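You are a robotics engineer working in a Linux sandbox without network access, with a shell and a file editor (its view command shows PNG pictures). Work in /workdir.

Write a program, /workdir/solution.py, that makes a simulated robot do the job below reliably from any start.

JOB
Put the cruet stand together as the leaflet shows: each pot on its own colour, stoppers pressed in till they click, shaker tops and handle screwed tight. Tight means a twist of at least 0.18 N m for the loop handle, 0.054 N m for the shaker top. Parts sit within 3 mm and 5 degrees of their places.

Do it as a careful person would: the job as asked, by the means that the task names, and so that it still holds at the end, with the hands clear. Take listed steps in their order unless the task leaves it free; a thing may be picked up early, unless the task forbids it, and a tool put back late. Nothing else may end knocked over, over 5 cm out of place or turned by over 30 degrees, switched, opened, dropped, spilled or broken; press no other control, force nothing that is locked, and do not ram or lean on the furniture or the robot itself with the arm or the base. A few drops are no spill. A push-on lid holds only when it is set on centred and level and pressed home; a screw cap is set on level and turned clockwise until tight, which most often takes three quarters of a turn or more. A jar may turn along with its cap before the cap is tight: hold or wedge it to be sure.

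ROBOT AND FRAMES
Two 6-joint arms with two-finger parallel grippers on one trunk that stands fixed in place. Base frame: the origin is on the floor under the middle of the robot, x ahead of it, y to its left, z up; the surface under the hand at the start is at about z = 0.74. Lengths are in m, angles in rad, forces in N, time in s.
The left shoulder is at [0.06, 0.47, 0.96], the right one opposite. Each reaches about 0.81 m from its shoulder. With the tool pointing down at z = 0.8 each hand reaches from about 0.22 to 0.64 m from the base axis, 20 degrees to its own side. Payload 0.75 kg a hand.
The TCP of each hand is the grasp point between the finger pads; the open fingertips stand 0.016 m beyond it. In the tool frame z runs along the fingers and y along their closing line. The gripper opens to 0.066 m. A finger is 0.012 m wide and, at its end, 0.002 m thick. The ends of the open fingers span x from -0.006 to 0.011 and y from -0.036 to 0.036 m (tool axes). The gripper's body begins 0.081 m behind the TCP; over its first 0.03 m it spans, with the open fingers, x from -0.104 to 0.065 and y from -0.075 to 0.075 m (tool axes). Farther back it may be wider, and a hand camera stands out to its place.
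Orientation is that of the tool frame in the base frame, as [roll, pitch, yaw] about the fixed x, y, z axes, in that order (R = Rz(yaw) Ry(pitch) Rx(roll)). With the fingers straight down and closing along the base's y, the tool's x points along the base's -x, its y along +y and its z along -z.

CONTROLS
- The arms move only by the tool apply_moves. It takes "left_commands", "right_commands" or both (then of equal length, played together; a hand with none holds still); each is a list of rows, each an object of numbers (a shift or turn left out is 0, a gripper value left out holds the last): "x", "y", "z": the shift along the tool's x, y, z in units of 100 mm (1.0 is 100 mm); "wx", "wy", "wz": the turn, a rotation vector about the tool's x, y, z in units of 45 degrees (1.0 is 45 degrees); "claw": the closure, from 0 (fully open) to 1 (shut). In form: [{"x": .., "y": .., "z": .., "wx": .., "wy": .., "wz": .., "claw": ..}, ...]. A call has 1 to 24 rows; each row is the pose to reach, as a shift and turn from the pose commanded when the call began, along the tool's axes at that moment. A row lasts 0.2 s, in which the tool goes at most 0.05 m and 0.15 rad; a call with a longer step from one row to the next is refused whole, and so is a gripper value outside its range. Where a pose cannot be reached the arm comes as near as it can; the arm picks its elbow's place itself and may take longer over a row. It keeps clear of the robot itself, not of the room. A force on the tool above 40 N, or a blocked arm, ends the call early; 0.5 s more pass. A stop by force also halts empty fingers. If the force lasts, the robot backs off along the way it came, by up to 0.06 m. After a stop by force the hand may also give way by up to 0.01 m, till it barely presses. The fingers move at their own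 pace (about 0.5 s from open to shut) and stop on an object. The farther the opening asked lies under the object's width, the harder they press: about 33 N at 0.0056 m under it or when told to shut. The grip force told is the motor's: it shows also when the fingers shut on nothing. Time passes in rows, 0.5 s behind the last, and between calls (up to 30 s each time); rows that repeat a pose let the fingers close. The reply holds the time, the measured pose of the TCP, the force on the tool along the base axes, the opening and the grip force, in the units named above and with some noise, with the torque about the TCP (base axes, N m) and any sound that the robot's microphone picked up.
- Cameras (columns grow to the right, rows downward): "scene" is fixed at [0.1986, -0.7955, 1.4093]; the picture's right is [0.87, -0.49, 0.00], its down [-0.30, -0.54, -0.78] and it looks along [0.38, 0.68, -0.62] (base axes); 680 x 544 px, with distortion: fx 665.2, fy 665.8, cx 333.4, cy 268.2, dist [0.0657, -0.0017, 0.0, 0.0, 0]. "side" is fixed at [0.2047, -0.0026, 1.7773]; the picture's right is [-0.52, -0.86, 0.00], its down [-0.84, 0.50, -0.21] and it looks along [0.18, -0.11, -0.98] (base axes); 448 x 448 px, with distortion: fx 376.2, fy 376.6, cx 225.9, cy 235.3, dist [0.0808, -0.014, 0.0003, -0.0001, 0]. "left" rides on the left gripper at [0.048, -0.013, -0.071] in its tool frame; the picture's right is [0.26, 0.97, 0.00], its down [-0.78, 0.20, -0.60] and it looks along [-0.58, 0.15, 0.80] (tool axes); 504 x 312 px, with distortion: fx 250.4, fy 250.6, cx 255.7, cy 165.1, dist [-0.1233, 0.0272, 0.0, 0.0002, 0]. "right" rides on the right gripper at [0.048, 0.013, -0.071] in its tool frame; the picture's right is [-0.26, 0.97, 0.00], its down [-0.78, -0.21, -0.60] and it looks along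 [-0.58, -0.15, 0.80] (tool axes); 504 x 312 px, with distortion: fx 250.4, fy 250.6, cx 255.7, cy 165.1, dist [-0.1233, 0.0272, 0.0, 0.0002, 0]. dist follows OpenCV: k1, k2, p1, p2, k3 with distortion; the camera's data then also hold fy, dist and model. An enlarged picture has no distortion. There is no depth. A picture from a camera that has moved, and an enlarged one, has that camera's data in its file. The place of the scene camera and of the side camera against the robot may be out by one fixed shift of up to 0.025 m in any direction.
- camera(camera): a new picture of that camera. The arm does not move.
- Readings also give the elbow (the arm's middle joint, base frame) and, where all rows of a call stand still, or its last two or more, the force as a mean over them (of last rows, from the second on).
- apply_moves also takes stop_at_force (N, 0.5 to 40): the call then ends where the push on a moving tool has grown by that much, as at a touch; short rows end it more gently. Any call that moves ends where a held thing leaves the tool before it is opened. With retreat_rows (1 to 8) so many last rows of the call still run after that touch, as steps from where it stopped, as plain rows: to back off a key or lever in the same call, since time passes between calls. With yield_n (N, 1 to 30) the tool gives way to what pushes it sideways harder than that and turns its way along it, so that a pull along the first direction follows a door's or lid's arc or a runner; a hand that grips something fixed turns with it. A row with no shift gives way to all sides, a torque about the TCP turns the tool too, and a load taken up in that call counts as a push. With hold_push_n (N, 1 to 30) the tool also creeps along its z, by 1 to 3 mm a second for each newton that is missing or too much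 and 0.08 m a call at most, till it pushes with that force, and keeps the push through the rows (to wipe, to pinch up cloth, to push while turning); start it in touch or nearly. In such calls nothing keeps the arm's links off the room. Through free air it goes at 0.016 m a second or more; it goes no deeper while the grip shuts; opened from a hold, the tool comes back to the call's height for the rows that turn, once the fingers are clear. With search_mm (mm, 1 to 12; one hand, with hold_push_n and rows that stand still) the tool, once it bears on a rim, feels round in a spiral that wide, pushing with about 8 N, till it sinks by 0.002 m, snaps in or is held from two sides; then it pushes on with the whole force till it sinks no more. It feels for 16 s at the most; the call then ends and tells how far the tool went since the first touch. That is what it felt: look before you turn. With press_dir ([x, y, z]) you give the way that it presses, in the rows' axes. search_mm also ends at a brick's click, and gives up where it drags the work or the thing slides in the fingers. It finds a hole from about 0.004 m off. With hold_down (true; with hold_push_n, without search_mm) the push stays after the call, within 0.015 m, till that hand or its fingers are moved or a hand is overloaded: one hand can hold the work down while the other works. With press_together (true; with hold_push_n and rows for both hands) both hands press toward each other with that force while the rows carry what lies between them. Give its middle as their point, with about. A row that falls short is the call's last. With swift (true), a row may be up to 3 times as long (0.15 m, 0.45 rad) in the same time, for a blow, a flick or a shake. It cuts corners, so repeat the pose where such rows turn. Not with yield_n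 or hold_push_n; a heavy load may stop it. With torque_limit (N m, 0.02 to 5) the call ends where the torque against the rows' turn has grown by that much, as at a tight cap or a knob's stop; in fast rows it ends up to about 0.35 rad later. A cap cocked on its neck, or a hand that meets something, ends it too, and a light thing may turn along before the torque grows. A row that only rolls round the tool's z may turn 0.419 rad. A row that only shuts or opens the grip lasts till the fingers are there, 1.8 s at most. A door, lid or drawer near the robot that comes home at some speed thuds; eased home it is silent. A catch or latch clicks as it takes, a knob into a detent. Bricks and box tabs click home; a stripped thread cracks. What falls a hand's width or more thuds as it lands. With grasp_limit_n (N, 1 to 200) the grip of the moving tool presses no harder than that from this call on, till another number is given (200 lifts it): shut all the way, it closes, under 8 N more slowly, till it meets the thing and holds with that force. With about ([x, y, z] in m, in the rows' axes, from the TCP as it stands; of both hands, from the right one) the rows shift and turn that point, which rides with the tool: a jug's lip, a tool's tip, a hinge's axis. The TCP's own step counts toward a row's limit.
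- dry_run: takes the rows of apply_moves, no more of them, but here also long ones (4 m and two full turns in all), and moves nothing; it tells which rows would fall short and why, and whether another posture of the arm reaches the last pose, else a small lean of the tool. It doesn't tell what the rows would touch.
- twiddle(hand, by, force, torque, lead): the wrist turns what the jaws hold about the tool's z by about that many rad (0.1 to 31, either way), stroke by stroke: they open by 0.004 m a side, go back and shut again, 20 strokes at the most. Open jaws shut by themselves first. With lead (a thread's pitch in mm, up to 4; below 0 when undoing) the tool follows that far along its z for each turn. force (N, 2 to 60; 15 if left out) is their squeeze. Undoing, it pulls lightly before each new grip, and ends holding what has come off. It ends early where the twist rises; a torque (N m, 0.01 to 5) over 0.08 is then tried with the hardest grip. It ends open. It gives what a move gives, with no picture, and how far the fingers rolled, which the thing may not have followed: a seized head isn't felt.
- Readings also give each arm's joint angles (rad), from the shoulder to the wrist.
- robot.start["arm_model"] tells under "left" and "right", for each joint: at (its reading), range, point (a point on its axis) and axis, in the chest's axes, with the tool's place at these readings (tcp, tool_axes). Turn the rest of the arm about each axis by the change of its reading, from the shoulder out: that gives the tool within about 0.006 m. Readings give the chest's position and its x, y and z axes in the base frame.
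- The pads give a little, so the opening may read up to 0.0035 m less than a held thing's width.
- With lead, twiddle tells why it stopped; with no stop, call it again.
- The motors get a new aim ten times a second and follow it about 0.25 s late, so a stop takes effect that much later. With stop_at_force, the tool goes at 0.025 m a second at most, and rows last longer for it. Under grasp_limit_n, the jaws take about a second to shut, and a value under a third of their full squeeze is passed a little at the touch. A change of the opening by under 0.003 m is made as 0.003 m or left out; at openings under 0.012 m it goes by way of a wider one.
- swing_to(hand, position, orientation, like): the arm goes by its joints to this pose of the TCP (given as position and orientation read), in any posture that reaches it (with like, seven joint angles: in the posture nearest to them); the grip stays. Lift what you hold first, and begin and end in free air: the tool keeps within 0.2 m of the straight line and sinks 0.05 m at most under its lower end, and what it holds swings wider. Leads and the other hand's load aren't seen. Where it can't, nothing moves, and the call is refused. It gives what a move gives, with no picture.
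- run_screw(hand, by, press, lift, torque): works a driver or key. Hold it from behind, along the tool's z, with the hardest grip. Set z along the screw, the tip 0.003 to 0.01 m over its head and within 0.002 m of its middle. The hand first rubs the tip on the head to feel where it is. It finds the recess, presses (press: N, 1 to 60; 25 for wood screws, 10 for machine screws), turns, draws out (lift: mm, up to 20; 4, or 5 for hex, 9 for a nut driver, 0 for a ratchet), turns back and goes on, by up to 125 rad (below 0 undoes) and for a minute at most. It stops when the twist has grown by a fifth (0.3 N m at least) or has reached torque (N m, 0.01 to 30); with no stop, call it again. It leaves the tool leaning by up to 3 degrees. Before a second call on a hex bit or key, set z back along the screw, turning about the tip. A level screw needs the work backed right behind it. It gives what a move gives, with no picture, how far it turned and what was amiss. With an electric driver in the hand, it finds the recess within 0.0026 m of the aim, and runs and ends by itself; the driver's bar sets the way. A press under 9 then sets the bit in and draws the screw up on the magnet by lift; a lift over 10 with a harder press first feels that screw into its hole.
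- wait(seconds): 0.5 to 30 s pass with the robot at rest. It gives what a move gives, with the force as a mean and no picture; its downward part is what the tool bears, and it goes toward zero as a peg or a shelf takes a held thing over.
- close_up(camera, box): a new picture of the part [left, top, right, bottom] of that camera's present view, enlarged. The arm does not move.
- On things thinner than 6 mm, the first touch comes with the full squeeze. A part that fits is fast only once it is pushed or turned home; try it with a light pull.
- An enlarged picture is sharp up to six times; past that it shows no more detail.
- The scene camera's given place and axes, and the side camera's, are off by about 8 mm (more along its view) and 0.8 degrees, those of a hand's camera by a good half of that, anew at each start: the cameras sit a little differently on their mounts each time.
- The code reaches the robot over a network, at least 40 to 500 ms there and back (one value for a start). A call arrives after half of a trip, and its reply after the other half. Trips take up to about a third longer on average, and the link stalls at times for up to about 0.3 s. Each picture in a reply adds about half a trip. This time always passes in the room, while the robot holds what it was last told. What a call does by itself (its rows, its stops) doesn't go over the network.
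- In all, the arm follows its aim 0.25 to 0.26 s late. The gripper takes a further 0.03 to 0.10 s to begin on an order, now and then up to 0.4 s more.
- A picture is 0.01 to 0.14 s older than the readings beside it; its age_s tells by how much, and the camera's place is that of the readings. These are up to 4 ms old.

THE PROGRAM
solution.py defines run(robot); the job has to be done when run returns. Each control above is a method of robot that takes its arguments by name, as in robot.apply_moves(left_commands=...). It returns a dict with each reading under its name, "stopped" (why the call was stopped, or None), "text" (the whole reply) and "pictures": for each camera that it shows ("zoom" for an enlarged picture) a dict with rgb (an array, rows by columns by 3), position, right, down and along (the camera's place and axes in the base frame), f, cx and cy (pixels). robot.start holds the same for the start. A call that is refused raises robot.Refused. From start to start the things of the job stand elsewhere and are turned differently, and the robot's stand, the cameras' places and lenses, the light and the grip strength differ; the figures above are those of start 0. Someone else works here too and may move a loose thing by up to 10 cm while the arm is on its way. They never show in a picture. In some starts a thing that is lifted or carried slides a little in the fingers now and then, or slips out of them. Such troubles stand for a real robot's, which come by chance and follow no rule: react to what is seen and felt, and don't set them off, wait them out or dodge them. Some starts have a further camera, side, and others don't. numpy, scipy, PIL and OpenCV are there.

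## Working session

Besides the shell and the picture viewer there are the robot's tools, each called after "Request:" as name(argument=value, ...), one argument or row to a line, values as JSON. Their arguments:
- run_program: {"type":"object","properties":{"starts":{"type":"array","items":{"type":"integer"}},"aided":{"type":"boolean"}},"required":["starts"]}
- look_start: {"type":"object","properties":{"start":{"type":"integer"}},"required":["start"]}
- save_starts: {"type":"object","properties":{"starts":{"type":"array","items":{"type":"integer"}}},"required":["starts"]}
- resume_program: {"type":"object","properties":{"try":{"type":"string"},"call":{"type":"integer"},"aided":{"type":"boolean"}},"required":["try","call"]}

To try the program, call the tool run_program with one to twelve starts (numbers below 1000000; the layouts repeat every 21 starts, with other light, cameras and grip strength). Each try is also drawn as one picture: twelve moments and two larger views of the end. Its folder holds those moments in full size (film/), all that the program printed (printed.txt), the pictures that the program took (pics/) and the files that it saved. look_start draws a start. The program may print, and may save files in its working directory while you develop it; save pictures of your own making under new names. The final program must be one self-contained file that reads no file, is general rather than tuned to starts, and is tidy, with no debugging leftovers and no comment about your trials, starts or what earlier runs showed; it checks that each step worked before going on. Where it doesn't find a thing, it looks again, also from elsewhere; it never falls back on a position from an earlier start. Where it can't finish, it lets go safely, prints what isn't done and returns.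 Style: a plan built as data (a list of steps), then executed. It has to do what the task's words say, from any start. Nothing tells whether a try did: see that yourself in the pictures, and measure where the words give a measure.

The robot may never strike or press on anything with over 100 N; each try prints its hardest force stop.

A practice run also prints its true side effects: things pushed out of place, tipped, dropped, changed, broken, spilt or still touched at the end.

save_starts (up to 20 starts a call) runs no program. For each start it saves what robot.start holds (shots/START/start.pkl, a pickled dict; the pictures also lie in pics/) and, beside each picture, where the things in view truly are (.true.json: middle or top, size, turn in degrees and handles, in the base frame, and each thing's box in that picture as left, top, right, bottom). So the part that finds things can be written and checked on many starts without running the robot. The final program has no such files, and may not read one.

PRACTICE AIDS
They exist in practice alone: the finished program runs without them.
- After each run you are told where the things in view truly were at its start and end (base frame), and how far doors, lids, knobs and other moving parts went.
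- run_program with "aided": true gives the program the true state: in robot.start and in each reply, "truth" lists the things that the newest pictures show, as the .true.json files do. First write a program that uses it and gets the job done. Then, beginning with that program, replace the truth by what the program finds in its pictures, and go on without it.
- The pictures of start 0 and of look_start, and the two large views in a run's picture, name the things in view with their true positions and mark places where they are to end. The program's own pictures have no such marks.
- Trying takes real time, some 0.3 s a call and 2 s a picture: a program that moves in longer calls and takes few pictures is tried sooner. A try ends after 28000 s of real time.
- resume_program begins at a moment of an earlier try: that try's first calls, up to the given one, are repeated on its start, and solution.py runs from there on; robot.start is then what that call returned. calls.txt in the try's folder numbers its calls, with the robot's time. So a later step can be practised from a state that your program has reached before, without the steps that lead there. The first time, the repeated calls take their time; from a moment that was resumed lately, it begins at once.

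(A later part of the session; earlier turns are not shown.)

```bash
cd /workdir && cat src/a_math.py src/b_arm.py src/c_shape.py
```

```text
import copy
import functools

import cv2
import numpy as np
from scipy import ndimage
from scipy.spatial import ConvexHull
from scipy.spatial.transform import Rotation

MM = 0.001
DEG = np.pi / 180
TABLE = 0.74
EX, EY, EZ = np.eye(3)
AZIMUTHS = np.arange(36) * 10 * DEG


LOG = []


def log(*a):
    for sink in LOG: sink(*a)


class Trouble(Exception):
    """A step did not work out; the text says what was seen or felt."""


class Lost(Trouble):
    def __init__(self, thing):
        super().__init__('the %s is not where it was expected' % thing.name)
        self.thing = thing


# ------------------------------------------------------------------ geometry

def unit(v):
    v = np.asarray(v, float)
    return v / (np.linalg.norm(v, axis=-1, keepdims=True) + 1e-12)


def wrap(angle):
    return (angle + np.pi) % (2 * np.pi) - np.pi


def pose(shift=(0, 0, 0), turn=(0, 0, 0)):
    """4 x 4 transform(s) from shift(s) and rotation vector(s)."""
    shift, turn = np.broadcast_arrays(np.asarray(shift, float), np.asarray(turn, float))
    T = np.zeros(shift.shape[:-1] + (4, 4))
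    T[..., :3, :3] = Rotation.from_rotvec(np.array(turn).reshape(-1, 3)).as_matrix().reshape(T[..., :3, :3].shape)
    T[..., :3, 3] = shift
    T[..., 3, 3] = 1
    return T


def spin(axis, angle):
    return pose(turn=np.asarray(angle, float)[..., None] * axis)


def nudge(six):
    return pose(six[..., :3], six[..., 3:])


def gap_between(A, B):
    """Shift and rotation vector that lead from A to B, in A's axes."""
    D = np.linalg.inv(A) @ B
    turn = Rotation.from_matrix(D[..., :3, :3].reshape(-1, 3, 3)).as_rotvec()
    return np.concatenate([D[..., :3, 3], turn.reshape(D.shape[:-2] + (3,))], -1)


def carry(T, points):
    return points @ np.swapaxes(T[..., :3, :3], -1, -2) + T[..., None, :3, 3]


def raised(T, height):
    return pose(np.asarray(height, float)[..., None] * EZ) @ T


def heading(v):
    return np.arctan2(v[..., 1], v[..., 0])


def lean(T):
    return np.arccos(np.clip(T[..., 2, 2], -1, 1))


def leeway(T, frame, shifts, turns):
    """Covariance of a nudge of T, from spreads along (mm) and about (degrees) the axes of frame."""
    effect = gap_between(T, frame @ nudge(np.eye(6) * 1e-4) @ np.linalg.inv(frame) @ T) / 1e-4
    spread = np.r_[np.broadcast_to(shifts, 3) * MM, np.broadcast_to(turns, 3) * DEG]
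    return effect.T * spread ** 2 @ effect


def tool_pose(point, azimuth, tilt=0.0, roll=0.0):
    """Fingers down, swung by tilt toward azimuth; with no roll the camera is on the trailing side."""
    return pose(point) @ spin(EZ, azimuth) @ spin(EY, np.pi - np.asarray(tilt)) @ spin(EZ, roll)


# ---------------------------------------------------------------- kinematics

SHOULDER = {'left': np.array([0.06, 0.47, 0.96]), 'right': np.array([0.06, -0.47, 0.96])}
JOINT_SIGN = {'left': np.array([-1, 1, 1, -1, 1, -1]), 'right': np.ones(6)}
UPPER_ARM, ELBOW_CRANK, FOREARM, HAND = 0.30585, 0.19595, 0.3, 0.1997
JOINT_LOW = np.array([-2.0, -1.6, 0.2, -2.8, -1.7, -2.82])
JOINT_HIGH = np.array([2.0, 1.17, 2.55, 2.8, 2.05, 2.82])


def forward(shoulder, q):
    """Tool pose, and each joint's axis and a point on it."""
    q = np.asarray(q, float)
    waist = pose(shoulder, q[..., :1] * EZ)
    upper = waist @ spin(EY, q[..., 1] + ELBOW_CRANK)
    elbow = upper @ pose(UPPER_ARM * EZ, (q[..., 2:3] - ELBOW_CRANK) * EY)
    forearm = elbow @ pose(FOREARM * EZ, q[..., 3:4] * EZ)
    wrist = forearm @ spin(EY, q[..., 4])
    tool = wrist @ pose(HAND * EZ, q[..., 5:] * EZ)
    links = (waist, 2), (upper, 1), (elbow, 1), (forearm, 2), (wrist, 1), (tool, 2)
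    return tool, np.stack([T[..., :3, k] for T, k in links], -2), np.stack([T[..., :3, 3] for T, _ in links], -2)


def refine(shoulder, q, T):
    """Rounded joint readings, sharpened by the tool pose T that was read with them."""
    tool, axes, points = forward(shoulder, q)
    J = np.hstack([np.cross(axes, tool[:3, 3] - points), axes])
    miss = (gap_between(tool, T).reshape(2, 3) @ tool[:3, :3].T).ravel()
    weighted = J * np.repeat([100, 3], 3)
    return q + np.linalg.solve(weighted @ J.T + 0.5 * np.eye(6), weighted @ miss)


def inverse(shoulder, T):
    """Joint angles with the elbow up and the wrist bent forward; the elbow reads 0 where T is too far."""
    w = T[..., :3, 3] - HAND * T[..., :3, 2] - shoulder
    cosine = ((w * w).sum(-1) - UPPER_ARM ** 2 - FOREARM ** 2) / (2 * UPPER_ARM * FOREARM)
    bend = np.arccos(np.clip(cosine, -1, 1))
    waist = heading(w)
    upper = (np.arctan2(np.hypot(w[..., 0], w[..., 1]), w[..., 2])
             - np.arctan2(FOREARM * np.sin(bend), UPPER_ARM + FOREARM * np.cos(bend)))
    M = spin(EY, -upper - bend) @ spin(EZ, -waist) @ T
    return np.stack([waist, upper - ELBOW_CRANK, np.where(cosine < 1, bend + ELBOW_CRANK, 0),
                     np.arctan2(M[..., 1, 2], M[..., 0, 2]), np.arccos(np.clip(M[..., 2, 2], -1, 1)),
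                     np.arctan2(M[..., 2, 1], -M[..., 2, 0])], -1)
from a_math import *


GIVE = np.array([0.3, 0.19, 0.28, 0.4, 0.4, 0]) * DEG


def camera_frame(picture):
    axes = np.stack([picture['right'], picture['down'], picture['along']], 1)
    return pose(picture['position'], Rotation.from_matrix(axes).as_rotvec())


class Arm:
    """One arm, driven in true joint angles, with its sag and joint play taken out of the commands."""

    def __init__(self, robot, side):
        self.robot, self.side = robot, side
        self.errors = np.zeros(15)
        self.slack, self.trim = np.zeros(6), np.zeros(6)
        self.read(robot.start)
        self.first_picture = robot.start['pictures'][side]
        self.told_mount = np.linalg.inv(forward(SHOULDER[side], self.reading)[0]) @ camera_frame(self.first_picture)
        self.load, self.hold, self.sent = None, np.eye(4), self.reading

    def read(self, reply):
        side = self.side
        T = pose(reply[side + '_position'], Rotation.from_euler('xyz', reply[side + '_orientation']).as_rotvec())
        self.reading = refine(SHOULDER[side], np.delete(reply[side + '_joint angles'], 2) * JOINT_SIGN[side], T)
        self.gap = reply[side + '_finger_gap']
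        self.force = np.array(reply[side + '_force'])
        self.reply = reply

    @property
    def offset(self):
        return self.errors[:6]

    @property
    def shoulder(self):
        return SHOULDER[self.side] + self.errors[6:9]

    @property
    def mount(self):
        return self.told_mount @ nudge(self.errors[9:])

    @property
    def q(self):
        return self.reading + self.offset

    @property
    def tool(self):
        return self.place(self.q)

    def place(self, q):
        return forward(self.shoulder, q)[0]

    def solve(self, T):
        return inverse(self.shoulder, T)

    def aim(self, q, slack):
        """The command under which the joints come to rest at the reading q."""
        wrist, tip = np.linalg.norm(forward(np.zeros(3), q)[2][4:, :2], axis=1)
        droop = 2.16 * wrist + 0.8 * tip - 0.28
        sag = np.array([0, droop, 0.58, 0, 1.5 * (tip - wrist), 0])
        play = np.array([0.27, 0.18 + 0.48 * droop, 0.38, 0.1, 0.06, 0.22])
        return q + (play * slack - sag) * DEG

    def call(self, name, **arguments):
        reply = getattr(self.robot, name)(**arguments)
        self.read(reply)
        return reply

    def follow(self, path, step=0.04, claw=None, rest=0, pressed=False, strain=None, **options):
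        """Go through these joint angles; returns why the robot stopped early, if it did.

        A pressed arm is held back by something, so its command is not where its readings suggest."""
        q, slack, legs = self.sent if pressed else self.reading, self.slack, []
        last = first = self.aim(q, slack)
        for goal in np.reshape(path, (-1, 6)) - self.offset:
            way = goal - q if strain is None else strain
            slack = np.where(np.abs(way) > 0.04 * DEG, np.sign(way), slack)
            line = self.place(np.linspace(q, goal, 9))
            pace = np.linalg.norm(gap_between(line[:-1], line[1:]).reshape(-1, 2, 3), axis=2).max(0) * 8
            for between in np.linspace(q, goal, int(max(pace[0] / step, pace[1] / 0.135)) + 2)[1:]:
                command = self.aim(between, slack)
                hop = np.linalg.norm(gap_between(*self.place([last, command])).reshape(2, 3), axis=1)
                legs += [(c, slack) for c in np.linspace(last, command, int(max(hop / (0.049, 0.148))) + 2)[1:]]
                last = command
            q = goal
        legs, self.sent = legs + legs[-1:] * rest, q
        while legs:
            batch, legs = legs[:24], legs[24:]
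            moves = gap_between(self.place(first), self.place([c for c, _ in batch]))
            first, self.slack = batch[-1]
            stopped = self.rows(moves, claw, **options)
            if stopped:
                return stopped
        return None

    def rows(self, moves, claw=None, **options):
        scaled = np.reshape(moves, (-1, 6)) / np.repeat([0.1, np.pi / 4], 3)
        rows = [dict(zip(('x', 'y', 'z', 'wx', 'wy', 'wz'), map(float, row))) for row in scaled]
        if claw is not None:
            rows = [dict(row, claw=float(claw)) for row in rows]
        return self.call('apply_moves', **{self.side + '_commands': rows}, **options)['stopped']

    def line(self, goal, step=0.02, **options):
        """Straight to this pose of the tool."""
        start = self.place(self.sent + self.offset) if options.get('pressed') else self.tool
        way = gap_between(start, goal)
        count = int(max(np.linalg.norm(way[:3]) / step, np.linalg.norm(way[3:]) / 0.12)) + 1
        path = self.solve(start @ nudge(np.linspace(0, 1, count + 1)[1:, None] * way))
        return self.follow(np.unwrap(np.vstack([self.q, path]), axis=0)[1:], step * 1.2, **options)

    def settle(self, goal, point, within, tries=3):
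        """Bring a point that rides with the tool over where it would be with the tool at goal.

        The big joints have much play, so the last millimetres are made up without turning them back."""
        point = np.append(point, 1)
        for attempt in range(tries):
            now = self.tool
            miss, turn = ((goal - now) @ point)[:3], now[:3, :3] @ gap_between(now, goal)[3:]
            if np.linalg.norm(miss * (1, 1, 0.6)) > 3.5 * MM or np.linalg.norm(turn) > 1.6 * DEG:
                self.line(goal)
            elif np.linalg.norm(miss[:2]) > within:
                _, axes, points = forward(self.shoulder, self.q)
                weights = 1 / np.r_[np.array([0.3, 0.3, 2]) * MM, [0.8 * DEG] * 3]
                J = np.hstack([np.cross(axes, (now @ point)[:3] - points), axes]) * weights
                for _ in range(3):
                    change = np.linalg.solve(J @ J.T + np.eye(6) / (1.2 * DEG) ** 2, J @ (np.r_[miss, turn] * weights))
                    J[:3] *= (change * self.slack >= 0)[:3, None]
                self.follow(self.q + 0.75 * change)
            else:
                break
        return ((goal - self.tool) @ point)[:3]

    def lift(self, height, step=0.02, **options):
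        return self.line(raised(self.tool, height), step, **options)

    def roll(self, angle, pace, **options):
        """Turn the last joint alone; what the arm presses with stays on."""
        moves = np.linspace(0, angle, int(abs(angle) / pace) + 2)[1:, None] * np.eye(6)[5]
        stopped = self.rows(moves, **options)
        self.sent = np.append(self.sent[:5], self.reading[5])
        return stopped

    def press(self, goal, newtons):
        """Bear straight down with about this force, keeping the tool over goal and turned like it."""
        now = self.tool
        level = self.q + wrap(self.solve(raised(goal, now[2, 3] - goal[2, 3])) - self.q)
        _, axes, points = forward(self.shoulder, self.q)
        strain = GIVE * (np.cross(axes, now[:3, 3] - points) @ (-newtons * EZ))
        self.trim += 0.6 * (level - self.q)
        return self.follow(level + strain + self.trim, 0.006, pressed=True, strain=strain)

    def relax(self):
        """Stop pressing: bring the command back to where the arm is."""
        self.rows(gap_between(self.place(self.aim(self.sent, self.slack)), self.place(self.aim(self.reading, 0))))
        self.sent, self.slack, self.trim = self.reading, np.zeros(6), np.zeros(6)

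    def jaws(self, gap, **options):
        self.rows(np.zeros(6), np.clip(1 - gap / 0.066, 0, 1), **options)
from b_arm import *


# -------------------------------------------------------------------- shapes

def thinned(rows, count):
    """About count of the rows, evenly spread but with no regular stride."""
    return rows[np.arange(len(rows)) * 0.618034 % 1 * len(rows) < count]


class Shape:
    """Turned pieces, each a profile of (radius, height) in mm that runs from the foot outward and up.

    A piece is (profile, frame, creases): creases lists the corners that show as a line."""

    def __init__(self, *pieces, lines=(), solids=(), step=1.6):
        self.shiny, self.flat = False, len(pieces) > 2
        rows, cones = [], []
        for profile, frame, creases in pieces:
            profile = np.array(profile, float)
            run = np.diff(profile, axis=0)
            normal = unit(run[:, ::-1] * (1, -1))
            closed = np.allclose(profile[0], profile[-1])
            for i, ((r, z), (dr, dz)) in enumerate(zip(profile, run)):
                cones.append(np.r_[frame[:3, 3], frame[:3, 2], np.array([r, z, dr, dz]) * MM])
                convex = run[i - 1, 0] * dz - run[i - 1, 1] * dr > 0
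                if r > 0 and (i or closed) and (convex or i in creases):
                    a = np.linspace(0, 2 * np.pi, int(2 * np.pi * r / step) + 6, endpoint=False)
                    rows.append(self.edge(frame, a, (r, z), None, normal[i - 1], normal[i], 0, i in creases))
                if normal[i, 0] > 0.05:
                    count = int(round(np.hypot(dr, dz) / step))
                    for t in (np.arange(count) + 0.5) / max(count, 1):
                        rows.append(self.edge(frame, np.arange(48) * np.pi / 24, profile[i] + t * run[i],
                                              unit(run[i]), normal[i], normal[i], np.pi / 48, False))
        for a, b in np.array(lines, float).reshape(-1, 2, 3):
            points = np.linspace(a, b, int(np.linalg.norm(b - a) / step) + 2)[1:-1] * MM
            rows.append(np.hstack([points, np.tile(np.r_[unit(b - a), EZ, EZ, 2], (len(points), 1))]))
        rows = np.vstack(rows)
        self.points, self.tangents, self.faces = rows[:, :3], rows[:, 3:6], rows[:, 6:12].reshape(-1, 2, 3)
        self.crease, self.ruled = rows[:, 12] > 0, rows[:, 12] > 1
        self.levels = (self.faces * self.points[:, None]).sum(2)
        self.cones = np.array(cones)
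        self.middle = EZ * (self.points[:, 2].min() + self.points[:, 2].max()) / 2
        self.radius = np.linalg.norm(self.points - self.middle, axis=1).max()
        walls = self.cones[self.cones[:, 9] > 1.1 * MM]
        self.solids = np.vstack([walls, np.reshape(solids, (-1, 10))])
        self.skin = self.points[np.unique(np.round(self.points / (self.radius / 6)), axis=0, return_index=True)[1]]
        inward = np.where(self.ruled[:, None], self.middle - self.points, -self.faces.sum(1))
        self.core = thinned(self.points + min(4 * MM, self.radius / 5) * unit(inward), 24)

    @staticmethod
    def edge(frame, a, at, along, before, after, half, crease):
        def swept(v, angle):
            return np.stack([v[0] * np.cos(angle), v[0] * np.sin(angle), v[1] + 0 * angle], 1) @ frame[:3, :3].T
        tangent = swept((1, 0), a + np.pi / 2) if along is None else swept(along, a)
        return np.hstack([swept(at, a) * MM + frame[:3, 3], tangent, swept(before, a - half),
                          swept(after, a + half), np.full((len(a), 1), crease)])

    def outline(self, eye, up):
        """Points and tangents of the edges that show from eye, in the shape's own frame."""
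        facing = self.faces @ eye - self.levels
        front = facing > 0
        marked = (front[:, 0] != front[:, 1]) | (self.crease & front.any(1))
        if self.shiny:
            # Where polished metal mirrors the table it hardly shows; what shows is the part that mirrors the room.
            bright = front & (2 * facing * (self.faces @ up) > ((eye - self.points) @ up)[:, None])
            marked = (bright[:, 0] != bright[:, 1]) | self.ruled
        pick = thinned(np.flatnonzero(marked), 600)
        pick = pick[~self.hides(eye, self.points[pick] + 0.15 * MM * unit(self.faces[pick].sum(1)))]
        return self.points[pick], self.tangents[pick]

    def rests(self):
        """The poses in which the shape can stay put on the table, with its middle over the origin."""
        if self.flat:
            return [np.eye(4)]
        section = (self.points - self.middle)[:, ::2]
        hull, poses = section[ConvexHull(section).vertices], []
        for a, b in zip(hull, np.roll(hull, 1, 0)):
            along = unit(b - a)
            down = unit(a - (a @ along) * along)
            if down[0] > -1e-3 and a @ along < -2 * MM and b @ along > 2 * MM:
                poses.append(pose((0, 0, a @ down), EY * np.arctan2(down[0], -down[1])) @ pose(-self.middle))
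        return sorted(poses, key=lean)

    def polished(self):
        twin = copy.copy(self)
        twin.shiny = True
        return twin

    def hides(self, eye, points):
        length = np.linalg.norm(points - eye, axis=1)[:, None]
        ray = (points - eye) / length
        start, axis = eye - self.cones[:, :3], self.cones[:, 3:6]
        r0, z0, dr, dz = self.cones[:, 6:].T
        height, climb = (start * axis).sum(1), ray @ axis.T
        u0, u1 = r0 * dz + dr * (height - z0), dr * climb
        rr, rd, dd = (start ** 2).sum(1) - height ** 2, ray @ start.T - height * climb, 1 - climb ** 2
        a, b, c = dz ** 2 * dd - u1 ** 2, dz ** 2 * rd - u0 * u1, dz ** 2 * rr - u0 ** 2
        flat = np.abs(dz) < 1e-9
        square = np.where(flat, 0, b * b - a * c)
        hit = np.zeros(len(points), bool)
        for sign in (1, -1):
            t = (sign * np.sqrt(np.abs(square)) - b) / np.where(np.abs(a) < 1e-20, 1e-20, a)
            r, z = np.sqrt(np.abs(rr + 2 * t * rd + t * t * dd)) - r0, height + t * climb - z0
            share = (r * dr + z * dz) / (dr * dr + dz * dz)
            hit |= ((square >= 0) & (t > 0) & (t < length - 0.5 * MM) & (np.abs(share - 0.5) <= 0.5)
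                    & (np.abs(r * dz - z * dr) < 1e-8)).any(1)
        return hit


def piece(profile, creases=(), at=(0, 0, 0), turn=(0, 0, 0)):
    return profile, pose(np.array(at) * MM, turn), creases


def rod(start, end, radius):
    way = np.subtract(end, start)
    return np.r_[np.array(start) * MM, unit(way), radius * MM, 0, 0, np.linalg.norm(way) * MM]


def around(index, radius=56.0):
    return radius * np.cos(index * np.pi / 3), radius * np.sin(index * np.pi / 3), 0


def finger_skin():
    """Points on a finger, in the tool frame and counted from its pad."""
    sections = np.array([(-75, -27, 36, 9, 35), (-57, -27, 39, 8, 32), (-48, -25, 30, 8, 29), (-34, -20, 24.5, 6, 22),
                         (-8, -10.5, 15, 4, 11), (16, -4, 7.5, 1.5, 2.5)])
    points = []
    for z in np.r_[-75:-8:9, -8:17:4]:
        back, front, inner, outer = (np.interp(z, sections[:, 0], column) for column in sections.T[1:])
        across = np.interp((0, 0.1, 0.3, 0.55, 0.8, 0.98, 1), (0, 1), (back, front))
        points += [(x, y, z) for x, y in zip(across, np.r_[inner, outer * np.array([0.7, 1, 1, 1, 0.75]), 1.5])]
    return np.array(points) * MM


FINGER_SKIN = finger_skin()
WELLS = ('brown', 'green', 'white', 'yellow', 'black', 'red')
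WELL_RADIUS = (22.2, 22.2, 19.2, 19.2, 19.2, 22.2)
LOOP_HEIGHT = 117.2
BOARD = np.array([(99.8, 25.8, 9.5), (-99.8, 25.8, 9.5), (-99.8, -25.8, 9.5), (99.8, -25.8, 9.5)])
TUBE = np.stack([21 + 4.4 * np.cos(np.arange(21) * np.pi / 10), 4.4 * np.sin(np.arange(21) * np.pi / 10)], 1).round(9)
SHAPES = {
    'base': Shape(piece([(0, 0), (85.45, 0), (85.45, 11), (84.45, 12), (0, 12)]),
                  piece([(4, 12), (4, 73), (3, 74), (0, 74)]),
                  *[piece([(r + 1.4, 16), (r + 0.1, 14), (0, 14)], (1,), around(i)) for i, r in enumerate(WELL_RADIUS)],
                  step=2.5),
    'gallery': Shape(piece([(0, 0), (10.5, 0), (10.5, 19.2), (9.7, 20), (5.4, 20), (4.6, 19.2), (4.6, 2)], (5,)),
                     *[piece([(r + 0.3, 0), (r + 2.65, 0), (r + 2.65, 7.3), (r + 2.45, 7.5), (r + 0.9, 7.5),
                              (r + 0.3, 6.9), (r + 0.3, 0)], (), around(i)) for i, r in enumerate(WELL_RADIUS)],
                     lines=[carry(spin(EZ, i * np.pi / 3), np.array([(10, y, 7), (53 - r, y, 7)]))
                            for i, r in enumerate(WELL_RADIUS) for y in (-2.8, 2.8)],
                     solids=[rod((0, 0, 3.5), np.add(around(i, 36), (0, 0, 3.5)), 3.5) for i in range(6)], step=2.5),
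    'collar': Shape(piece([(0, 0), (9.15, 0), (10, 0.85), (10, 29.15), (9.15, 30), (5.9, 30), (4.6, 28.7), (4.6, 2)],
                          (3, 6)), step=1.2),
    'cruet': Shape(piece([(0, 0), (20.3, 0), (21.1, 0.8), (21.1, 69), (10.95, 91.6), (10.95, 107.4), (10.35, 108),
                          (8, 108), (7.1, 107.1), (7.1, 80)], (8,))),
    'shaker': Shape(piece([(0, 0), (16.9, 0), (18.1, 1.2), (18.1, 51.8), (17.2, 52.6), (14.3, 52.6), (14.3, 60),
                           (13.3, 61), (11.4, 61), (11.1, 60.7), (11.1, 30)], (9,))),
    'crock': Shape(piece([(0, 0), (17.1, 0), (18.1, 1), (18.1, 51.7), (17.8, 52), (15.5, 52), (14.75, 51.25),
                          (14.75, 4)], (6,))),
    'liner': Shape(piece([(0, 0), (12.85, 0), (14.1, 1.25), (14.1, 42), (18, 42), (18, 50.6), (17.6, 51), (12.15, 51),
                          (11, 49.85), (11, 4)], (8,))),
    'lid': Shape(piece([(0, 0), (10.2, 0), (10.2, 6.4), (18.1, 6.4), (18.1, 8.9), (5.3, 11), (7.1, 14.3), (7.1, 23.4),
                        (3.7, 27), (0, 27)]), step=1.2),
    'top': Shape(piece([(0, 0), (18.05, 0), (18.05, 10.15), (15.6, 16.4), (10.1, 20), (0, 20)], (3, 4)), step=1.2),
    'stopper': Shape(piece([(0, 0), (4.9, 0), (6.35, 1.45), (6.35, 11.1), (9.75, 11.1), (10.45, 11.8), (10.45, 14.1),
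                            (9.75, 14.8), (7.1, 14.8), (10, 20.1), (10, 30.1), (6.2, 35), (0, 35)]), step=1),
    'handle': Shape(piece([(0, 0), (12, 0), (12.2, 0.2), (12.2, 4.8), (12, 5), (8.5, 5), (6.55, 96.9), (0, 96.9)]),
                    piece(TUBE, (), (0, 0, LOOP_HEIGHT), EY * np.pi / 2),
                    solids=[rod((-4, 0, LOOP_HEIGHT), (4, 0, LOOP_HEIGHT), 22)]),
    'rest': Shape(*[piece([(10.9, 9.5), (10.9, 22), (7, 22), (7, 9.5)], (1, 2), (x, 0, 0)) for x in (-24, 26, 76)],
                  piece([(3.8, 9.5), (3.8, 29.5), (0, 29.5)], (), (-76.2, 0, 0)),
                  lines=np.stack([BOARD, np.roll(BOARD, 1, 0)], 1), step=2.5,
                  solids=[rod((-100, y, 5), (100, y, 5), 5.5) for y in np.linspace(-21.5, 21.5, 6)]),
}
```

```bash
cd /workdir && cat src/d_view.py src/e_plan.py
```

```text
from c_shape import *


# -------------------------------------------------------------------- vision

class View:
    """A hand camera's picture, with the joint readings and finger gap it was taken at."""

    def __init__(self, picture, arm, reading=None):
        self.arm, self.gap = arm, arm.gap
        self.rgb = picture['rgb']
        self.size = np.array(self.rgb.shape[1::-1])
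        self.focal = np.array([picture['f'], picture.get('fy', picture['f'])])
        self.centre = np.array([picture['cx'], picture['cy']])
        self.bend = np.array(picture.get('dist', (0, 0))[:2])
        told = camera_frame(picture) @ np.linalg.inv(arm.told_mount)
        self.reading = refine(SHOULDER[arm.side], arm.reading, told) if reading is None else reading
        self.refresh()

    def refresh(self):
        self.tool = self.arm.place(self.reading + self.arm.offset)
        self.frame = self.tool @ self.arm.mount
        self.eye = self.frame[:3, 3]
        self.blind = np.zeros(self.size[::-1], np.uint8)
        for sign in (1, -1):
            corners = carry(self.tool, (FINGER_SKIN + (0, self.gap / 2, 0)) * (1, sign, 1))
            rings = self.project(corners).astype(np.int32).reshape(-1, 7, 2)[2:]
            for hull in map(cv2.convexHull, np.hstack([rings[:-1], rings[1:]])):
                cv2.fillConvexPoly(self.blind, hull, 1)
                cv2.polylines(self.blind, [hull], True, 1, int(self.focal[0] * 0.026))
        return self

    def project(self, points):
        q = (points - self.eye) @ self.frame[:3, :3]
        flat = q[..., :2] / np.maximum(q[..., 2:], 0.2 * np.abs(q[..., :2]).sum(-1, keepdims=True) + 1e-6)
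        r2 = np.minimum((flat ** 2).sum(-1, keepdims=True), 2)
        return flat * (1 + self.bend[0] * r2 + self.bend[1] * r2 ** 2) * self.focal + self.centre

    def pixel(self, point):
        """The length that a pixel spans at this point."""
        return max((point - self.eye) @ self.frame[:3, 2], 0.02) / self.focal[0]

    def clear(self, uv, border=3):
        """Which pixels lie in the picture and off the fingers."""
        cell = np.clip(uv, 0, self.size - 1).astype(int)
        inside = ((uv >= border) & (uv < self.size - 1 - border)).all(-1)
        return inside & (self.blind[cell[..., 1], cell[..., 0]] == 0)

    @functools.lru_cache(40)
    def tones(self, shiny):
        """The picture with colour stressed over brightness; for polished metal, hardly anything but colour."""
        if shiny:
            mix = np.array([(-260, 350, -90), (-50, -50, 100), (3, 3, 3)], np.float32)
            return cv2.transform(np.log(cv2.GaussianBlur(self.rgb.astype(np.float32), (0, 0), 0.6) + 20), mix)
        return cv2.transform(self.rgb.astype(np.float32), 2 * np.eye(3) - 1.4 / 3)

    def tints(self):
        """A blurred picture of red over green, blue over green, and brightness, as logarithms."""
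        soft = np.log(cv2.GaussianBlur(self.rgb.astype(np.float32), (0, 0), self.focal[0] / 160) + 12)
        red, green, blue = cv2.split(soft)
        return np.dstack([red - green, blue - green, green - np.median(green[self.blind == 0])])

    def merit(self, points):
        """How well the points are seen: best from near by and from above, and not at all behind a finger."""
        rays = points - self.eye
        return self.clear(self.project(points), 5) * (rays[..., 2] / (rays ** 2).sum(-1)) ** 2 * self.focal[0] / 5e3

    def unhidden(self, points, others):
        free = np.ones(len(points), bool)
        for shape, T in others:
            rays, middle = unit(points - self.eye), carry(T, shape.middle[None])[0] - self.eye
            near = np.flatnonzero(free & (middle @ middle - (rays @ middle) ** 2 < shape.radius ** 2))
            if len(near):
                back = np.linalg.inv(T)
                free[near] = ~shape.hides(carry(back, self.eye[None])[0], carry(back, points[near]))
        return free

    def outline(self, shape, T, others=()):
        points, tangents = shape.outline((self.eye - T[:3, 3]) @ T[:3, :3], T[2, :3])
        free = self.unhidden(carry(T, points), others)
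        return points[free], tangents[free]

    def trace(self, T, points, tangents):
        """Pixels and edge normals of an outline."""
        uv = self.project(carry(T, points))
        return uv, unit(self.project(carry(T, points + 0.1 * MM * tangents)) - uv)[:, ::-1] * (1, -1)

    def motion(self, T, points):
        """How the points' pixels move with the six freedoms of T."""
        moved = carry(T @ nudge(np.eye(6) * 1e-5), points)
        return np.moveaxis(self.project(moved) - self.project(carry(T, points)), 0, -1) / 1e-5


def sample(image, uv):
    return cv2.remap(image, uv.astype(np.float32), None, cv2.INTER_LINEAR, borderMode=cv2.BORDER_REPLICATE)


def edge_field(image):
    """Each pixel's edge direction as a doubled angle, of length near 1 on a clear edge."""
    smooth = cv2.GaussianBlur(image.astype(np.float32), (0, 0), 0.8)
    gx, gy = cv2.Sobel(smooth, -1, 1, 0, scale=1 / 8), cv2.Sobel(smooth, -1, 0, 1, scale=1 / 8)
    xx, yy, xy = (cv2.transform(a * b, np.ones((1, 3))) for a, b in ((gx, gx), (gy, gy), (gx, gy)))
    return np.dstack([xx - yy, 2 * xy]) / (xx + yy + 40)[..., None]


def slide(view, shape, poses, doubt, reach, others=()):
    """Shift each pose's outline over the picture by up to reach; returns (score, pose), best first."""
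    middle = carry(poses[0], shape.middle[None])
    pixel = view.pixel(middle[0])
    scale = min(1, pixel / max(0.6 * MM, shape.radius / 60))
    size, shift = int(shape.radius / pixel * scale * 1.35) + 4, int(reach / pixel * scale) + 1
    origin = view.project(middle)[0]
    line = np.arange(-size - shift, size + shift + 1) / scale
    grid = np.dstack(np.meshgrid(line, line)) + origin
    patch = sample(cv2.GaussianBlur(view.tones(shape.shiny), (0, 0), 0.45 / scale), grid)
    clear = view.clear(grid).astype(np.float32)
    field = cv2.GaussianBlur(edge_field(patch) * clear[..., None], (0, 0), 0.8)
    lever = np.hstack([np.eye(3), np.cross(np.eye(3), shape.middle).T])
    play = poses[0][:3, :3] @ lever @ doubt @ lever.T @ poses[0][:3, :3].T
    J = (view.project(middle + 1e-5 * np.eye(3)) - origin).T / 1e-5
    lift = play @ J.T @ np.linalg.inv(J @ play @ J.T + 1e-3 * np.eye(2))
    found = []
    for T in poses:
        points, tangents = view.outline(shape, T, others)
        if len(points) < 12:
            continue
        uv, normal = view.trace(T, points, tangents)
        col, row = np.clip(np.round((uv - origin) * scale).astype(int) + size, 0, 2 * size).T
        stencil, angle = np.zeros((2 * size + 1, 2 * size + 1, 3), np.float32), 2 * heading(normal)
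        np.add.at(stencil, (row, col), np.stack([np.cos(angle), np.sin(angle), 1 + 0 * angle], 1))
        shown = cv2.matchTemplate(clear, stencil[..., 2].copy(), cv2.TM_CCORR)
        score = cv2.matchTemplate(field, stencil[..., :2].copy(), cv2.TM_CCORR) / (0.7 * shown + 0.3 * len(uv))
        _, best, _, where = cv2.minMaxLoc(score)
        want = view.project(carry(T, shape.middle[None]))[0] + (np.array(where) - shift) / scale
        for _ in range(3):
            T = pose(lift @ (want - view.project(carry(T, shape.middle[None]))[0])) @ T
        found.append((best, T))
    return sorted(found, key=lambda entry: -entry[0])


def nearest_edges(image, uv, normal, reach, blur):
    """Distance along each normal to the most likely edge, and how clear that edge is (0 to 1)."""
    pace = blur / 2
    t = np.arange(-int(reach / pace) - 6, int(reach / pace) + 7) * pace
    tangent = normal[:, ::-1] * (1, -1)
    across = uv[:, None] + normal[:, None] * t[:, None]
    left, middle, right = (sample(image, across + tangent[:, None] * k * blur) for k in (-1.5, 0, 1.5))
    slope = ndimage.gaussian_filter1d((left + middle + right) / 3, 1.6, axis=1, order=1) * 2
    askew = np.linalg.norm(ndimage.gaussian_filter1d(right - left, 1.6, axis=1), axis=2) / 3
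    strength = np.linalg.norm(slope, axis=2)
    inner = strength[:, 1:-1]
    peak = (inner > strength[:, :-2]) & (inner >= strength[:, 2:]) & (np.abs(t[1:-1]) <= reach)
    clarity = inner ** 2 / (inner ** 2 + 2 * askew[:, 1:-1] ** 2 + 12)
    merit = peak * clarity * inner ** 0.4 * np.exp(-(t[1:-1] / reach) ** 2)
    rows, best = np.arange(len(uv)), merit.argmax(1)
    a, b, c = (strength[rows, best + k] for k in range(3))
    offset = t[best + 1] + pace * np.clip(0.5 * (a - c) / np.minimum(a - 2 * b + c, -1e-6), -0.5, 0.5)
    return offset, (peak * clarity)[rows, best]


class Fit:
    """A shape's pose drawn onto the edges of a picture, held near a prior with the given covariance."""

    def __init__(self, view, shape, T, doubt, others=(), prior=None, reach=2.5 * MM):
        prior, image, firmness = T if prior is None else prior, view.tones(shape.shiny), np.linalg.inv(doubt)
        pixel = view.pixel(carry(T, shape.middle[None])[0])
        blur, finest = max(1, 0.22 * MM / pixel), max(2.2, 0.55 * MM / pixel)
        self.view, self.pose, self.support, self.share = view, T, 0, 0
        self.weight, self.pull = np.zeros((6, 6)), np.zeros(6)
        for turn, span in enumerate(np.geomspace(max(reach / pixel, finest), finest, 6)):
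            if turn % 3 == 0:
                points, tangents = view.outline(shape, T)
                free = view.unhidden(carry(T, points), others)
            uv, normal = view.trace(T, points, tangents)
            use = free & view.clear(uv)
            if use.sum() < 12:
                return
            offset, clarity = nearest_edges(image, uv[use], normal[use], span, blur)
            J = np.einsum('nij,ni->nj', view.motion(T, points[use]), normal[use])
            noise = (span / 3) ** 2 * max(1, use.sum() / 40)
            change, drift = np.zeros(6), gap_between(prior, T)
            for _ in range(4):
                weight = clarity / (1 + ((offset - J @ change) / (0.45 * span)) ** 2) ** 2 / noise
                normal_matrix, pull = J.T * weight @ J, J.T * weight @ offset
                change = np.linalg.solve(normal_matrix + firmness, pull - firmness @ drift)
            T = T @ nudge(change)
        self.pose, self.weight, self.pull = T, normal_matrix, pull - normal_matrix @ change
        self.share = use.mean()
        self.support = np.mean(clarity * np.exp(-((offset - J @ change) / (0.7 * finest)) ** 2))
        self.detail = points[use], uv[use], normal[use], offset - J @ change, weight * noise, J


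def triangulate(views, shape, T, doubt, others, reaches=(4 * MM, 2 * MM)):
    """The pose that suits several pictures at once, and how well their edges support it."""
    prior = T
    for reach in reaches:
        firmness = np.linalg.inv(doubt)
        pull = firmness @ gap_between(T, prior)
        for fit in [Fit(view, shape, T, doubt, others, prior, reach) for view in views]:
            soften = np.linalg.inv(np.eye(6) + fit.weight * np.repeat([0.6 * MM, 0.4 * DEG], 3) ** 2)
            firmness = firmness + soften @ fit.weight
            pull = pull + soften @ (fit.weight @ gap_between(T, fit.pose) + fit.pull)
        T = T @ nudge(np.linalg.solve(firmness, pull))
    checks = [Fit(view, shape, T, np.diag(np.repeat([0.5 * MM, 0.3 * DEG], 3) ** 2), others, None, MM) for view in views]
    shown = sum(fit.share for fit in checks)
    return T, sum(fit.support * fit.share for fit in checks) / (shown + 0.2)


TINTS = {'green': (-0.32, -0.36, -0.25), 'brown': (0.31, -0.22, -0.6), 'red': (0.8, -0.1, -0.75),
         'yellow': (0.2, -0.78, -0.15), 'blue': (-0.13, 0.44, -0.9), 'white': (0.02, -0.05, 0.1),
         'black': (0.01, -0.05, -0.9), 'metal': (0.01, -0.06, 0), 'wood': (0.28, -0.42, -0.1)}


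def tinted(views, points, colour):
    """How well the pictures agree (0 to 1) that these points lie in something of this colour."""
    usual = np.array(TINTS[colour])
    firmness = np.linalg.inv(np.diag([0.07, 0.08, 0.3]) ** 2 + np.outer(usual, usual) * 0.3 ** 2)
    total, weight = 0, 0.02
    for view in views:
        off = sample(view.tints, view.project(points).reshape(1, -1, 2)).reshape(points.shape) - usual
        merit = view.merit(points)
        total, weight = total + merit * np.exp(-(off @ firmness * off).sum(-1) / 8), weight + merit
    return total / weight


class Atlas:
    """Pictures laid together onto level planes, where the edges that truly lie at that height add up."""

    def __init__(self, views, cell=2 * MM):
        self.views, self.cell, self.layers = views, cell, {}
        coarse = [np.arange(low, high, 8 * cell) for low, high in ((0.17, 0.84), (-0.66, 0.72))]
        self.grid = np.stack(np.meshgrid(*coarse, TABLE, indexing='ij'), -1)[:, :, 0]
        self.corner = self.grid[0, 0] - (3.5 * cell, 3.5 * cell, 0)

    def layer(self, height):
        if height not in self.layers:
            total = np.zeros((8 * self.grid.shape[0], 8 * self.grid.shape[1], 3), np.float32)
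            for view in self.views:
                points = self.grid + height * EZ
                merit = view.merit(points).astype(np.float32)
                if merit.max() > 0.03:
                    part = ndimage.find_objects(ndimage.binary_dilation(merit > 0.03).astype(int))[0]
                    uv, merit = (cv2.resize(a[part], None, fx=8, fy=8) for a in (view.project(points), merit))
                    blur = 0.4 * self.cell / view.pixel(points[part].mean((0, 1)))
                    field = edge_field(sample(cv2.GaussianBlur(view.tones(False), (0, 0), blur), uv))
                    weight = (merit * view.clear(uv, 4))[..., None]
                    total[tuple(slice(8 * s.start, 8 * s.stop) for s in part)] += np.dstack([field * weight, weight])
            self.layers[height] = cv2.GaussianBlur(total[..., :2] / (total[..., 2:] + 0.15), (0, 0), 0.7)
        return self.layers[height]

    def peaks(self, shape, poses, count):
        """Shift each pose over the table; returns the best scores and poses, one for each place."""
        size, best, which = int(shape.radius / self.cell) + 2, -1, 0
        for index, T in enumerate(poses):
            points, tangents = shape.outline((10 * EZ - T[:3, 3]) @ T[:3, :3], T[2, :3])
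            points, angle = carry(T, points), -2 * heading(tangents @ T[:3, :3].T)
            cells, score = np.round(points[:, :2] / self.cell).astype(int) + size, 0
            steps = np.round(4 * np.log(points[:, 2].clip(6 * MM) + 0.012))
            for step in np.unique(steps):
                own, stencil = steps == step, np.zeros((2 * size + 1, 2 * size + 1, 2), np.float32)
                np.add.at(stencil, tuple(cells[own].T), np.stack([np.cos(angle[own]), np.sin(angle[own])], 1))
                if own.mean() > 0.08:
                    field = self.layer(round(points[own, 2].mean() / 0.004) * 0.004)
                    field = cv2.copyMakeBorder(field, *[size] * 4, cv2.BORDER_CONSTANT)
                    score = score + cv2.matchTemplate(field, stencil, cv2.TM_CCORR) / len(points)
            best, which = np.maximum(best, score), np.where(score > best, index, which)
        cells = np.argwhere(best == cv2.dilate(best, np.ones((9, 9))))
        cells = cells[np.argsort(-best[tuple(cells.T)])[:count]]
        shifts = self.corner + np.pad(cells * self.cell, ((0, 0), (0, 1)))
        return best[tuple(cells.T)], pose(shifts) @ np.array(poses)[which[tuple(cells.T)]]


# --------------------------------------------------------------- calibration

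class Spot:
    """Where a thing lies, for as long as it is not moved."""

    def __init__(self, T, spread):
        self.pose, self.prior, self.spread = T, T, np.array(spread, float)
        self.doubt = np.diag(self.spread ** 2)


class Rig:
    """Joint offsets, camera mounts and all spots, solved together from every fit so far."""

    def __init__(self, arms):
        self.arms, self.sights = arms, []
        # Errors that turn the hand leave the TCP nearly in place, so some of them go together.
        ties = np.eye(15)
        ties[0, 3], ties[6, [1, 2, 4]], ties[7, 3], ties[8, [1, 2]] = 0.315, (-0.18, -0.35, -0.2), 0.04, -0.26
        spread = np.r_[np.array([0.15, 0.3, 0.4, 3.5, 2.5, 3.5]) * DEG, np.array([1.3, 1.7, 1.4, 4, 4, 7]) * MM,
                       [0.35 * DEG] * 3]
        self.prior = np.kron(np.eye(2), ties.T / spread ** 2 @ ties)
        self.doubt = np.linalg.inv(self.prior)

    def add(self, spot, fit):
        view = fit.view
        floor = np.repeat([0.15 * MM + 0.0006 * np.linalg.norm(fit.pose[:3, 3] - view.eye), 0.15 * DEG], 3)
        soften = np.linalg.inv(np.eye(6) + fit.weight * floor ** 2)
        weight = soften @ fit.weight
        shift = np.linalg.solve(fit.weight + np.diag(np.repeat([0.02, 0.3], 3) ** -2.), fit.pull)
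        self.sights.append((spot, view.arm.side, view.reading, np.linalg.inv(view.frame) @ fit.pose, weight, shift))

    def solve(self, rounds=2):
        spots = list({id(sight[0]): sight[0] for sight in self.sights}.values())
        index = np.array([spots.index(sight[0]) for sight in self.sights])
        sides, readings, seen, weights, shifts = (np.array([sight[k] for sight in self.sights]) for k in range(1, 6))
        poses, priors = np.array([s.pose for s in spots]), np.array([s.prior for s in spots])
        firmness = np.array([s.spread for s in spots]) ** -2.
        for _ in range(rounds):
            J, miss = np.zeros((len(index), 6, 30)), np.zeros((len(index), 6))
            for k, arm in enumerate(self.arms):
                own = np.flatnonzero(sides == arm.side)
                if len(own):
                    tool, axes, points = forward(arm.shoulder, readings[own] + arm.offset)
                    camera, T = tool @ arm.mount, poses[index[own]]
                    lens = np.swapaxes(camera[:, :3, :3], 1, 2)
                    turn = np.concatenate([axes, 0 * lens, 0 * lens, lens], 1)
                    pivot = np.concatenate([points, np.repeat(camera[:, None, :3, 3], 9, 1)], 1)
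                    move = np.cross(turn, T[:, None, :3, 3] - pivot)
                    move[:, 6:9], move[:, 9:12] = np.eye(3), lens
                    twist = np.concatenate([move @ T[:, :3, :3], turn @ T[:, :3, :3]], 2)
                    J[own, :, 15 * k:15 * k + 15] = -np.swapaxes(twist, 1, 2)
                    miss[own] = gap_between(camera @ seen[own], T) - shifts[own]
            errors, drift = np.concatenate([arm.errors for arm in self.arms]), gap_between(priors, poses)
            trust = np.ones(len(index))
            for _ in range(5):
                W = weights * trust[:, None, None]
                WJ, Wm = W @ J, np.einsum('nij,nj->ni', W, miss)
                own, link, pull = firmness[:, :, None] * np.eye(6), np.zeros((len(spots), 6, 30)), firmness * drift
                for total, terms in ((own, W), (link, WJ), (pull, Wm)):
                    np.add.at(total, index, terms)
                own = np.linalg.inv(own)
                through = (own @ link).reshape(-1, 30)
                self.doubt = np.linalg.inv(J.reshape(-1, 30).T @ WJ.reshape(-1, 30) + self.prior
                                           - link.reshape(-1, 30).T @ through)
                change = -self.doubt @ (J.reshape(-1, 30).T @ Wm.ravel() + self.prior @ errors
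                                        - through.T @ pull.ravel())
                moves = -np.einsum('nij,nj->ni', own, pull + link @ change)
                left = miss + J @ change + moves[index]
                self.misfit = np.einsum('ni,nij,nj->n', left, weights, left)
                trust = 1 / (1 + self.misfit / 10)
            poses = poses @ nudge(moves)
            for arm, part in zip(self.arms, change.reshape(2, -1)):
                arm.errors += part
        for spot, T, doubt in zip(spots, poses, own):
            spot.pose, spot.doubt = T, doubt
from d_view import *


# ------------------------------------------------------------------ planning

class Thing:
    """A part of the kit or of its surroundings; pose is None while it is not known where it is."""

    def __init__(self, name, kind, colour):
        self.name, self.kind, self.colour, self.shape = name, kind, colour, SHAPES[kind]
        self.pose = None
        self.fitted = self.doubtful = False
        self.host = self.guide = self.socket = self.entry = None

    @property
    def seat(self):
        """Where the thing belongs on its host."""
        return self.host.pose @ pose(self.socket)

    @property
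    def mouth(self):
        """Where the thing is when, on its way down, it first meets its guide."""
        return raised(self.guide.pose @ pose(self.socket * (1, 1, 0)), self.entry + self.seat[2, 3] - self.guide.pose[2, 3])

    @property
    def middle(self):
        return carry(self.pose, self.shape.middle[None])[0]


def block(xs, ys, zs):
    return np.stack(np.meshgrid(xs, ys, zs), -1).reshape(-1, 3) * MM


BODY_SKIN = np.vstack([block((-19, 19), np.linspace(-75, 75, 9), (-76, -110)),
                       block((0,), np.linspace(-66, 66, 8), (-76,)),
                       block((38, 62), (-22, 0, 22), (-68, -100)),
                       block((-104, -83, -62, -41), (-24, 0, 24), (-81,)),
                       block((-104,), (-24, 24), (-105, -130)),
                       block((-40, 40), (-40, 40), (-135, -170, -210))])
TRUNK = rod((0, 0, 0), (0, 0, 1500), 150)


def hand_skin(gap):
    """Points on the gripper, and the distance that each is to keep."""
    finger = FINGER_SKIN + (0, gap / 2, 0)
    points = np.vstack([finger, finger * (1, -1, 1), BODY_SKIN])
    return points, np.interp(points[:, 2], (-0.1, -0.06, 0.01), (0.008, 0.002, 0))


def solids_of(shape, T):
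    return np.hstack([carry(T, shape.solids[:, :3]), shape.solids[:, 3:6] @ T[:3, :3].T, shape.solids[:, 6:]])


def room(points, keep, solids, horizon=0.04):
    """For each set of points (sets x points x 3), how far it stays from the solids, up to horizon."""
    flat = points.reshape(-1, 3)
    free = np.full(len(flat), horizon)
    for start, axis, (r0, z0, dr, dz) in zip(solids[:, :3], solids[:, 3:6], solids[:, 6:]):
        middle, extent = start + axis * (z0 + dz / 2), np.abs(axis) * dz / 2 + max(r0, r0 + dr) + horizon
        near = np.flatnonzero(np.abs(flat[:, 0] - middle[0]) < extent[0])
        near = near[(np.abs(flat[near, 1:] - middle[1:]) < extent[1:]).all(1)]
        if len(near):
            away = flat[near] - middle
            z = away @ axis
            side = np.sqrt(np.abs((away * away).sum(1) - z * z)) - r0 - dr * np.clip(z / dz + 0.5, 0, 1)
            end = np.abs(z) - dz / 2
            distance = np.where((side > 0) & (end > 0), np.hypot(side, end), np.maximum(side, end))
            free[near] = np.minimum(free[near], distance)
    return (free.reshape(points.shape[:-1]) - keep).min(-1)


def ease(q):
    """How far the joints are from their limits, from a stretched elbow and from a straight wrist."""
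    limits = np.minimum(q - JOINT_LOW, JOINT_HIGH - q).min(-1)
    return np.minimum(limits, np.minimum(q[..., 2] - 0.6, q[..., 4] - 0.3))


class Space:
    """What a hand has to keep clear of: solids, and a ground that rises wherever nothing is known."""

    def __init__(self, solids, ground):
        self.solids, self.ground = solids, ground

    def headroom(self, points, keep):
        return (points[..., 2] - self.ground(points) - keep).min(-1)


def burden(arm, tools, gap, space, rise=0.03):
    """Cost of standing at each of these tool poses; infinite where the arm cannot or the hand would touch."""
    q = arm.solve(tools)
    margin = np.minimum(ease(q), ease(arm.solve(raised(tools, rise))))
    cost = np.full(margin.shape, np.inf)
    able = margin > 0
    skin, keep = hand_skin(gap)
    able[able] = space.headroom(carry(tools[able], skin), 2 * keep) > 0.8 * MM
    clearance = room(carry(tools[able], skin), keep, space.solids, 0.025)
    cost[able] = np.where(clearance > 0, 1.5 * np.exp(-margin[able] / 0.15) + 3 * np.exp(-np.abs(clearance) / 0.003)
                          + 0.05 * q[able][..., 3] ** 2 + 0.02 * q[able][..., 5] ** 2, np.inf)
    return cost


def route(arm, goal, space, load=np.zeros((0, 3))):
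    """Joint angles that lead from where the arm is to goal, up, over and down again."""
    skin, keep = hand_skin(arm.gap)
    skin, keep = np.vstack([skin, load]), np.r_[keep, np.zeros(len(load))]

    def clearance(points):
        return np.minimum(room(points, keep, space.solids), space.headroom(points, keep))

    def ladder(q):
        rungs = [q]
        for above in arm.solve(raised(arm.place(q), np.arange(1, 6) * 0.028)):
            if ease(above) < -0.05 or np.abs(above - rungs[-1]).max() > 0.5:
                break
            rungs.append(above)
        return rungs + [rungs[-1] - (0, 0.1 * k, 0, 0, 0, 0) for k in range(1, 8)]

    up, down = ladder(arm.q), ladder(goal)
    for i, j in sorted(np.ndindex(len(up), len(down)), key=lambda pair: sum(pair) + 0.2 * abs(pair[0] - pair[1])):
        ends = carry(arm.place([up[i], down[j]]), skin)
        length = max(np.linalg.norm(ends[1] - ends[0], axis=1).max(), 0.15 * np.abs(up[i] - down[j]).max())
        if ends[..., 2].min() < TABLE + min(0.115, 0.6 * length) or clearance(ends).min() <= 0:
            continue
        share = np.linspace(0, 1, int(length / 0.012) + 3)
        wanted = np.minimum(0.022, (clearance(ends) + 0.5 * length * np.stack([share, 1 - share], 1)).min(1) - 2 * MM)
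        if (clearance(carry(arm.place(up[i] + share[:, None] * (down[j] - up[i])), skin)) > wanted).all():
            return np.array(up[1:i + 1] + down[j::-1])
    raise Trouble('there is no free way for the %s arm' % arm.side)
```

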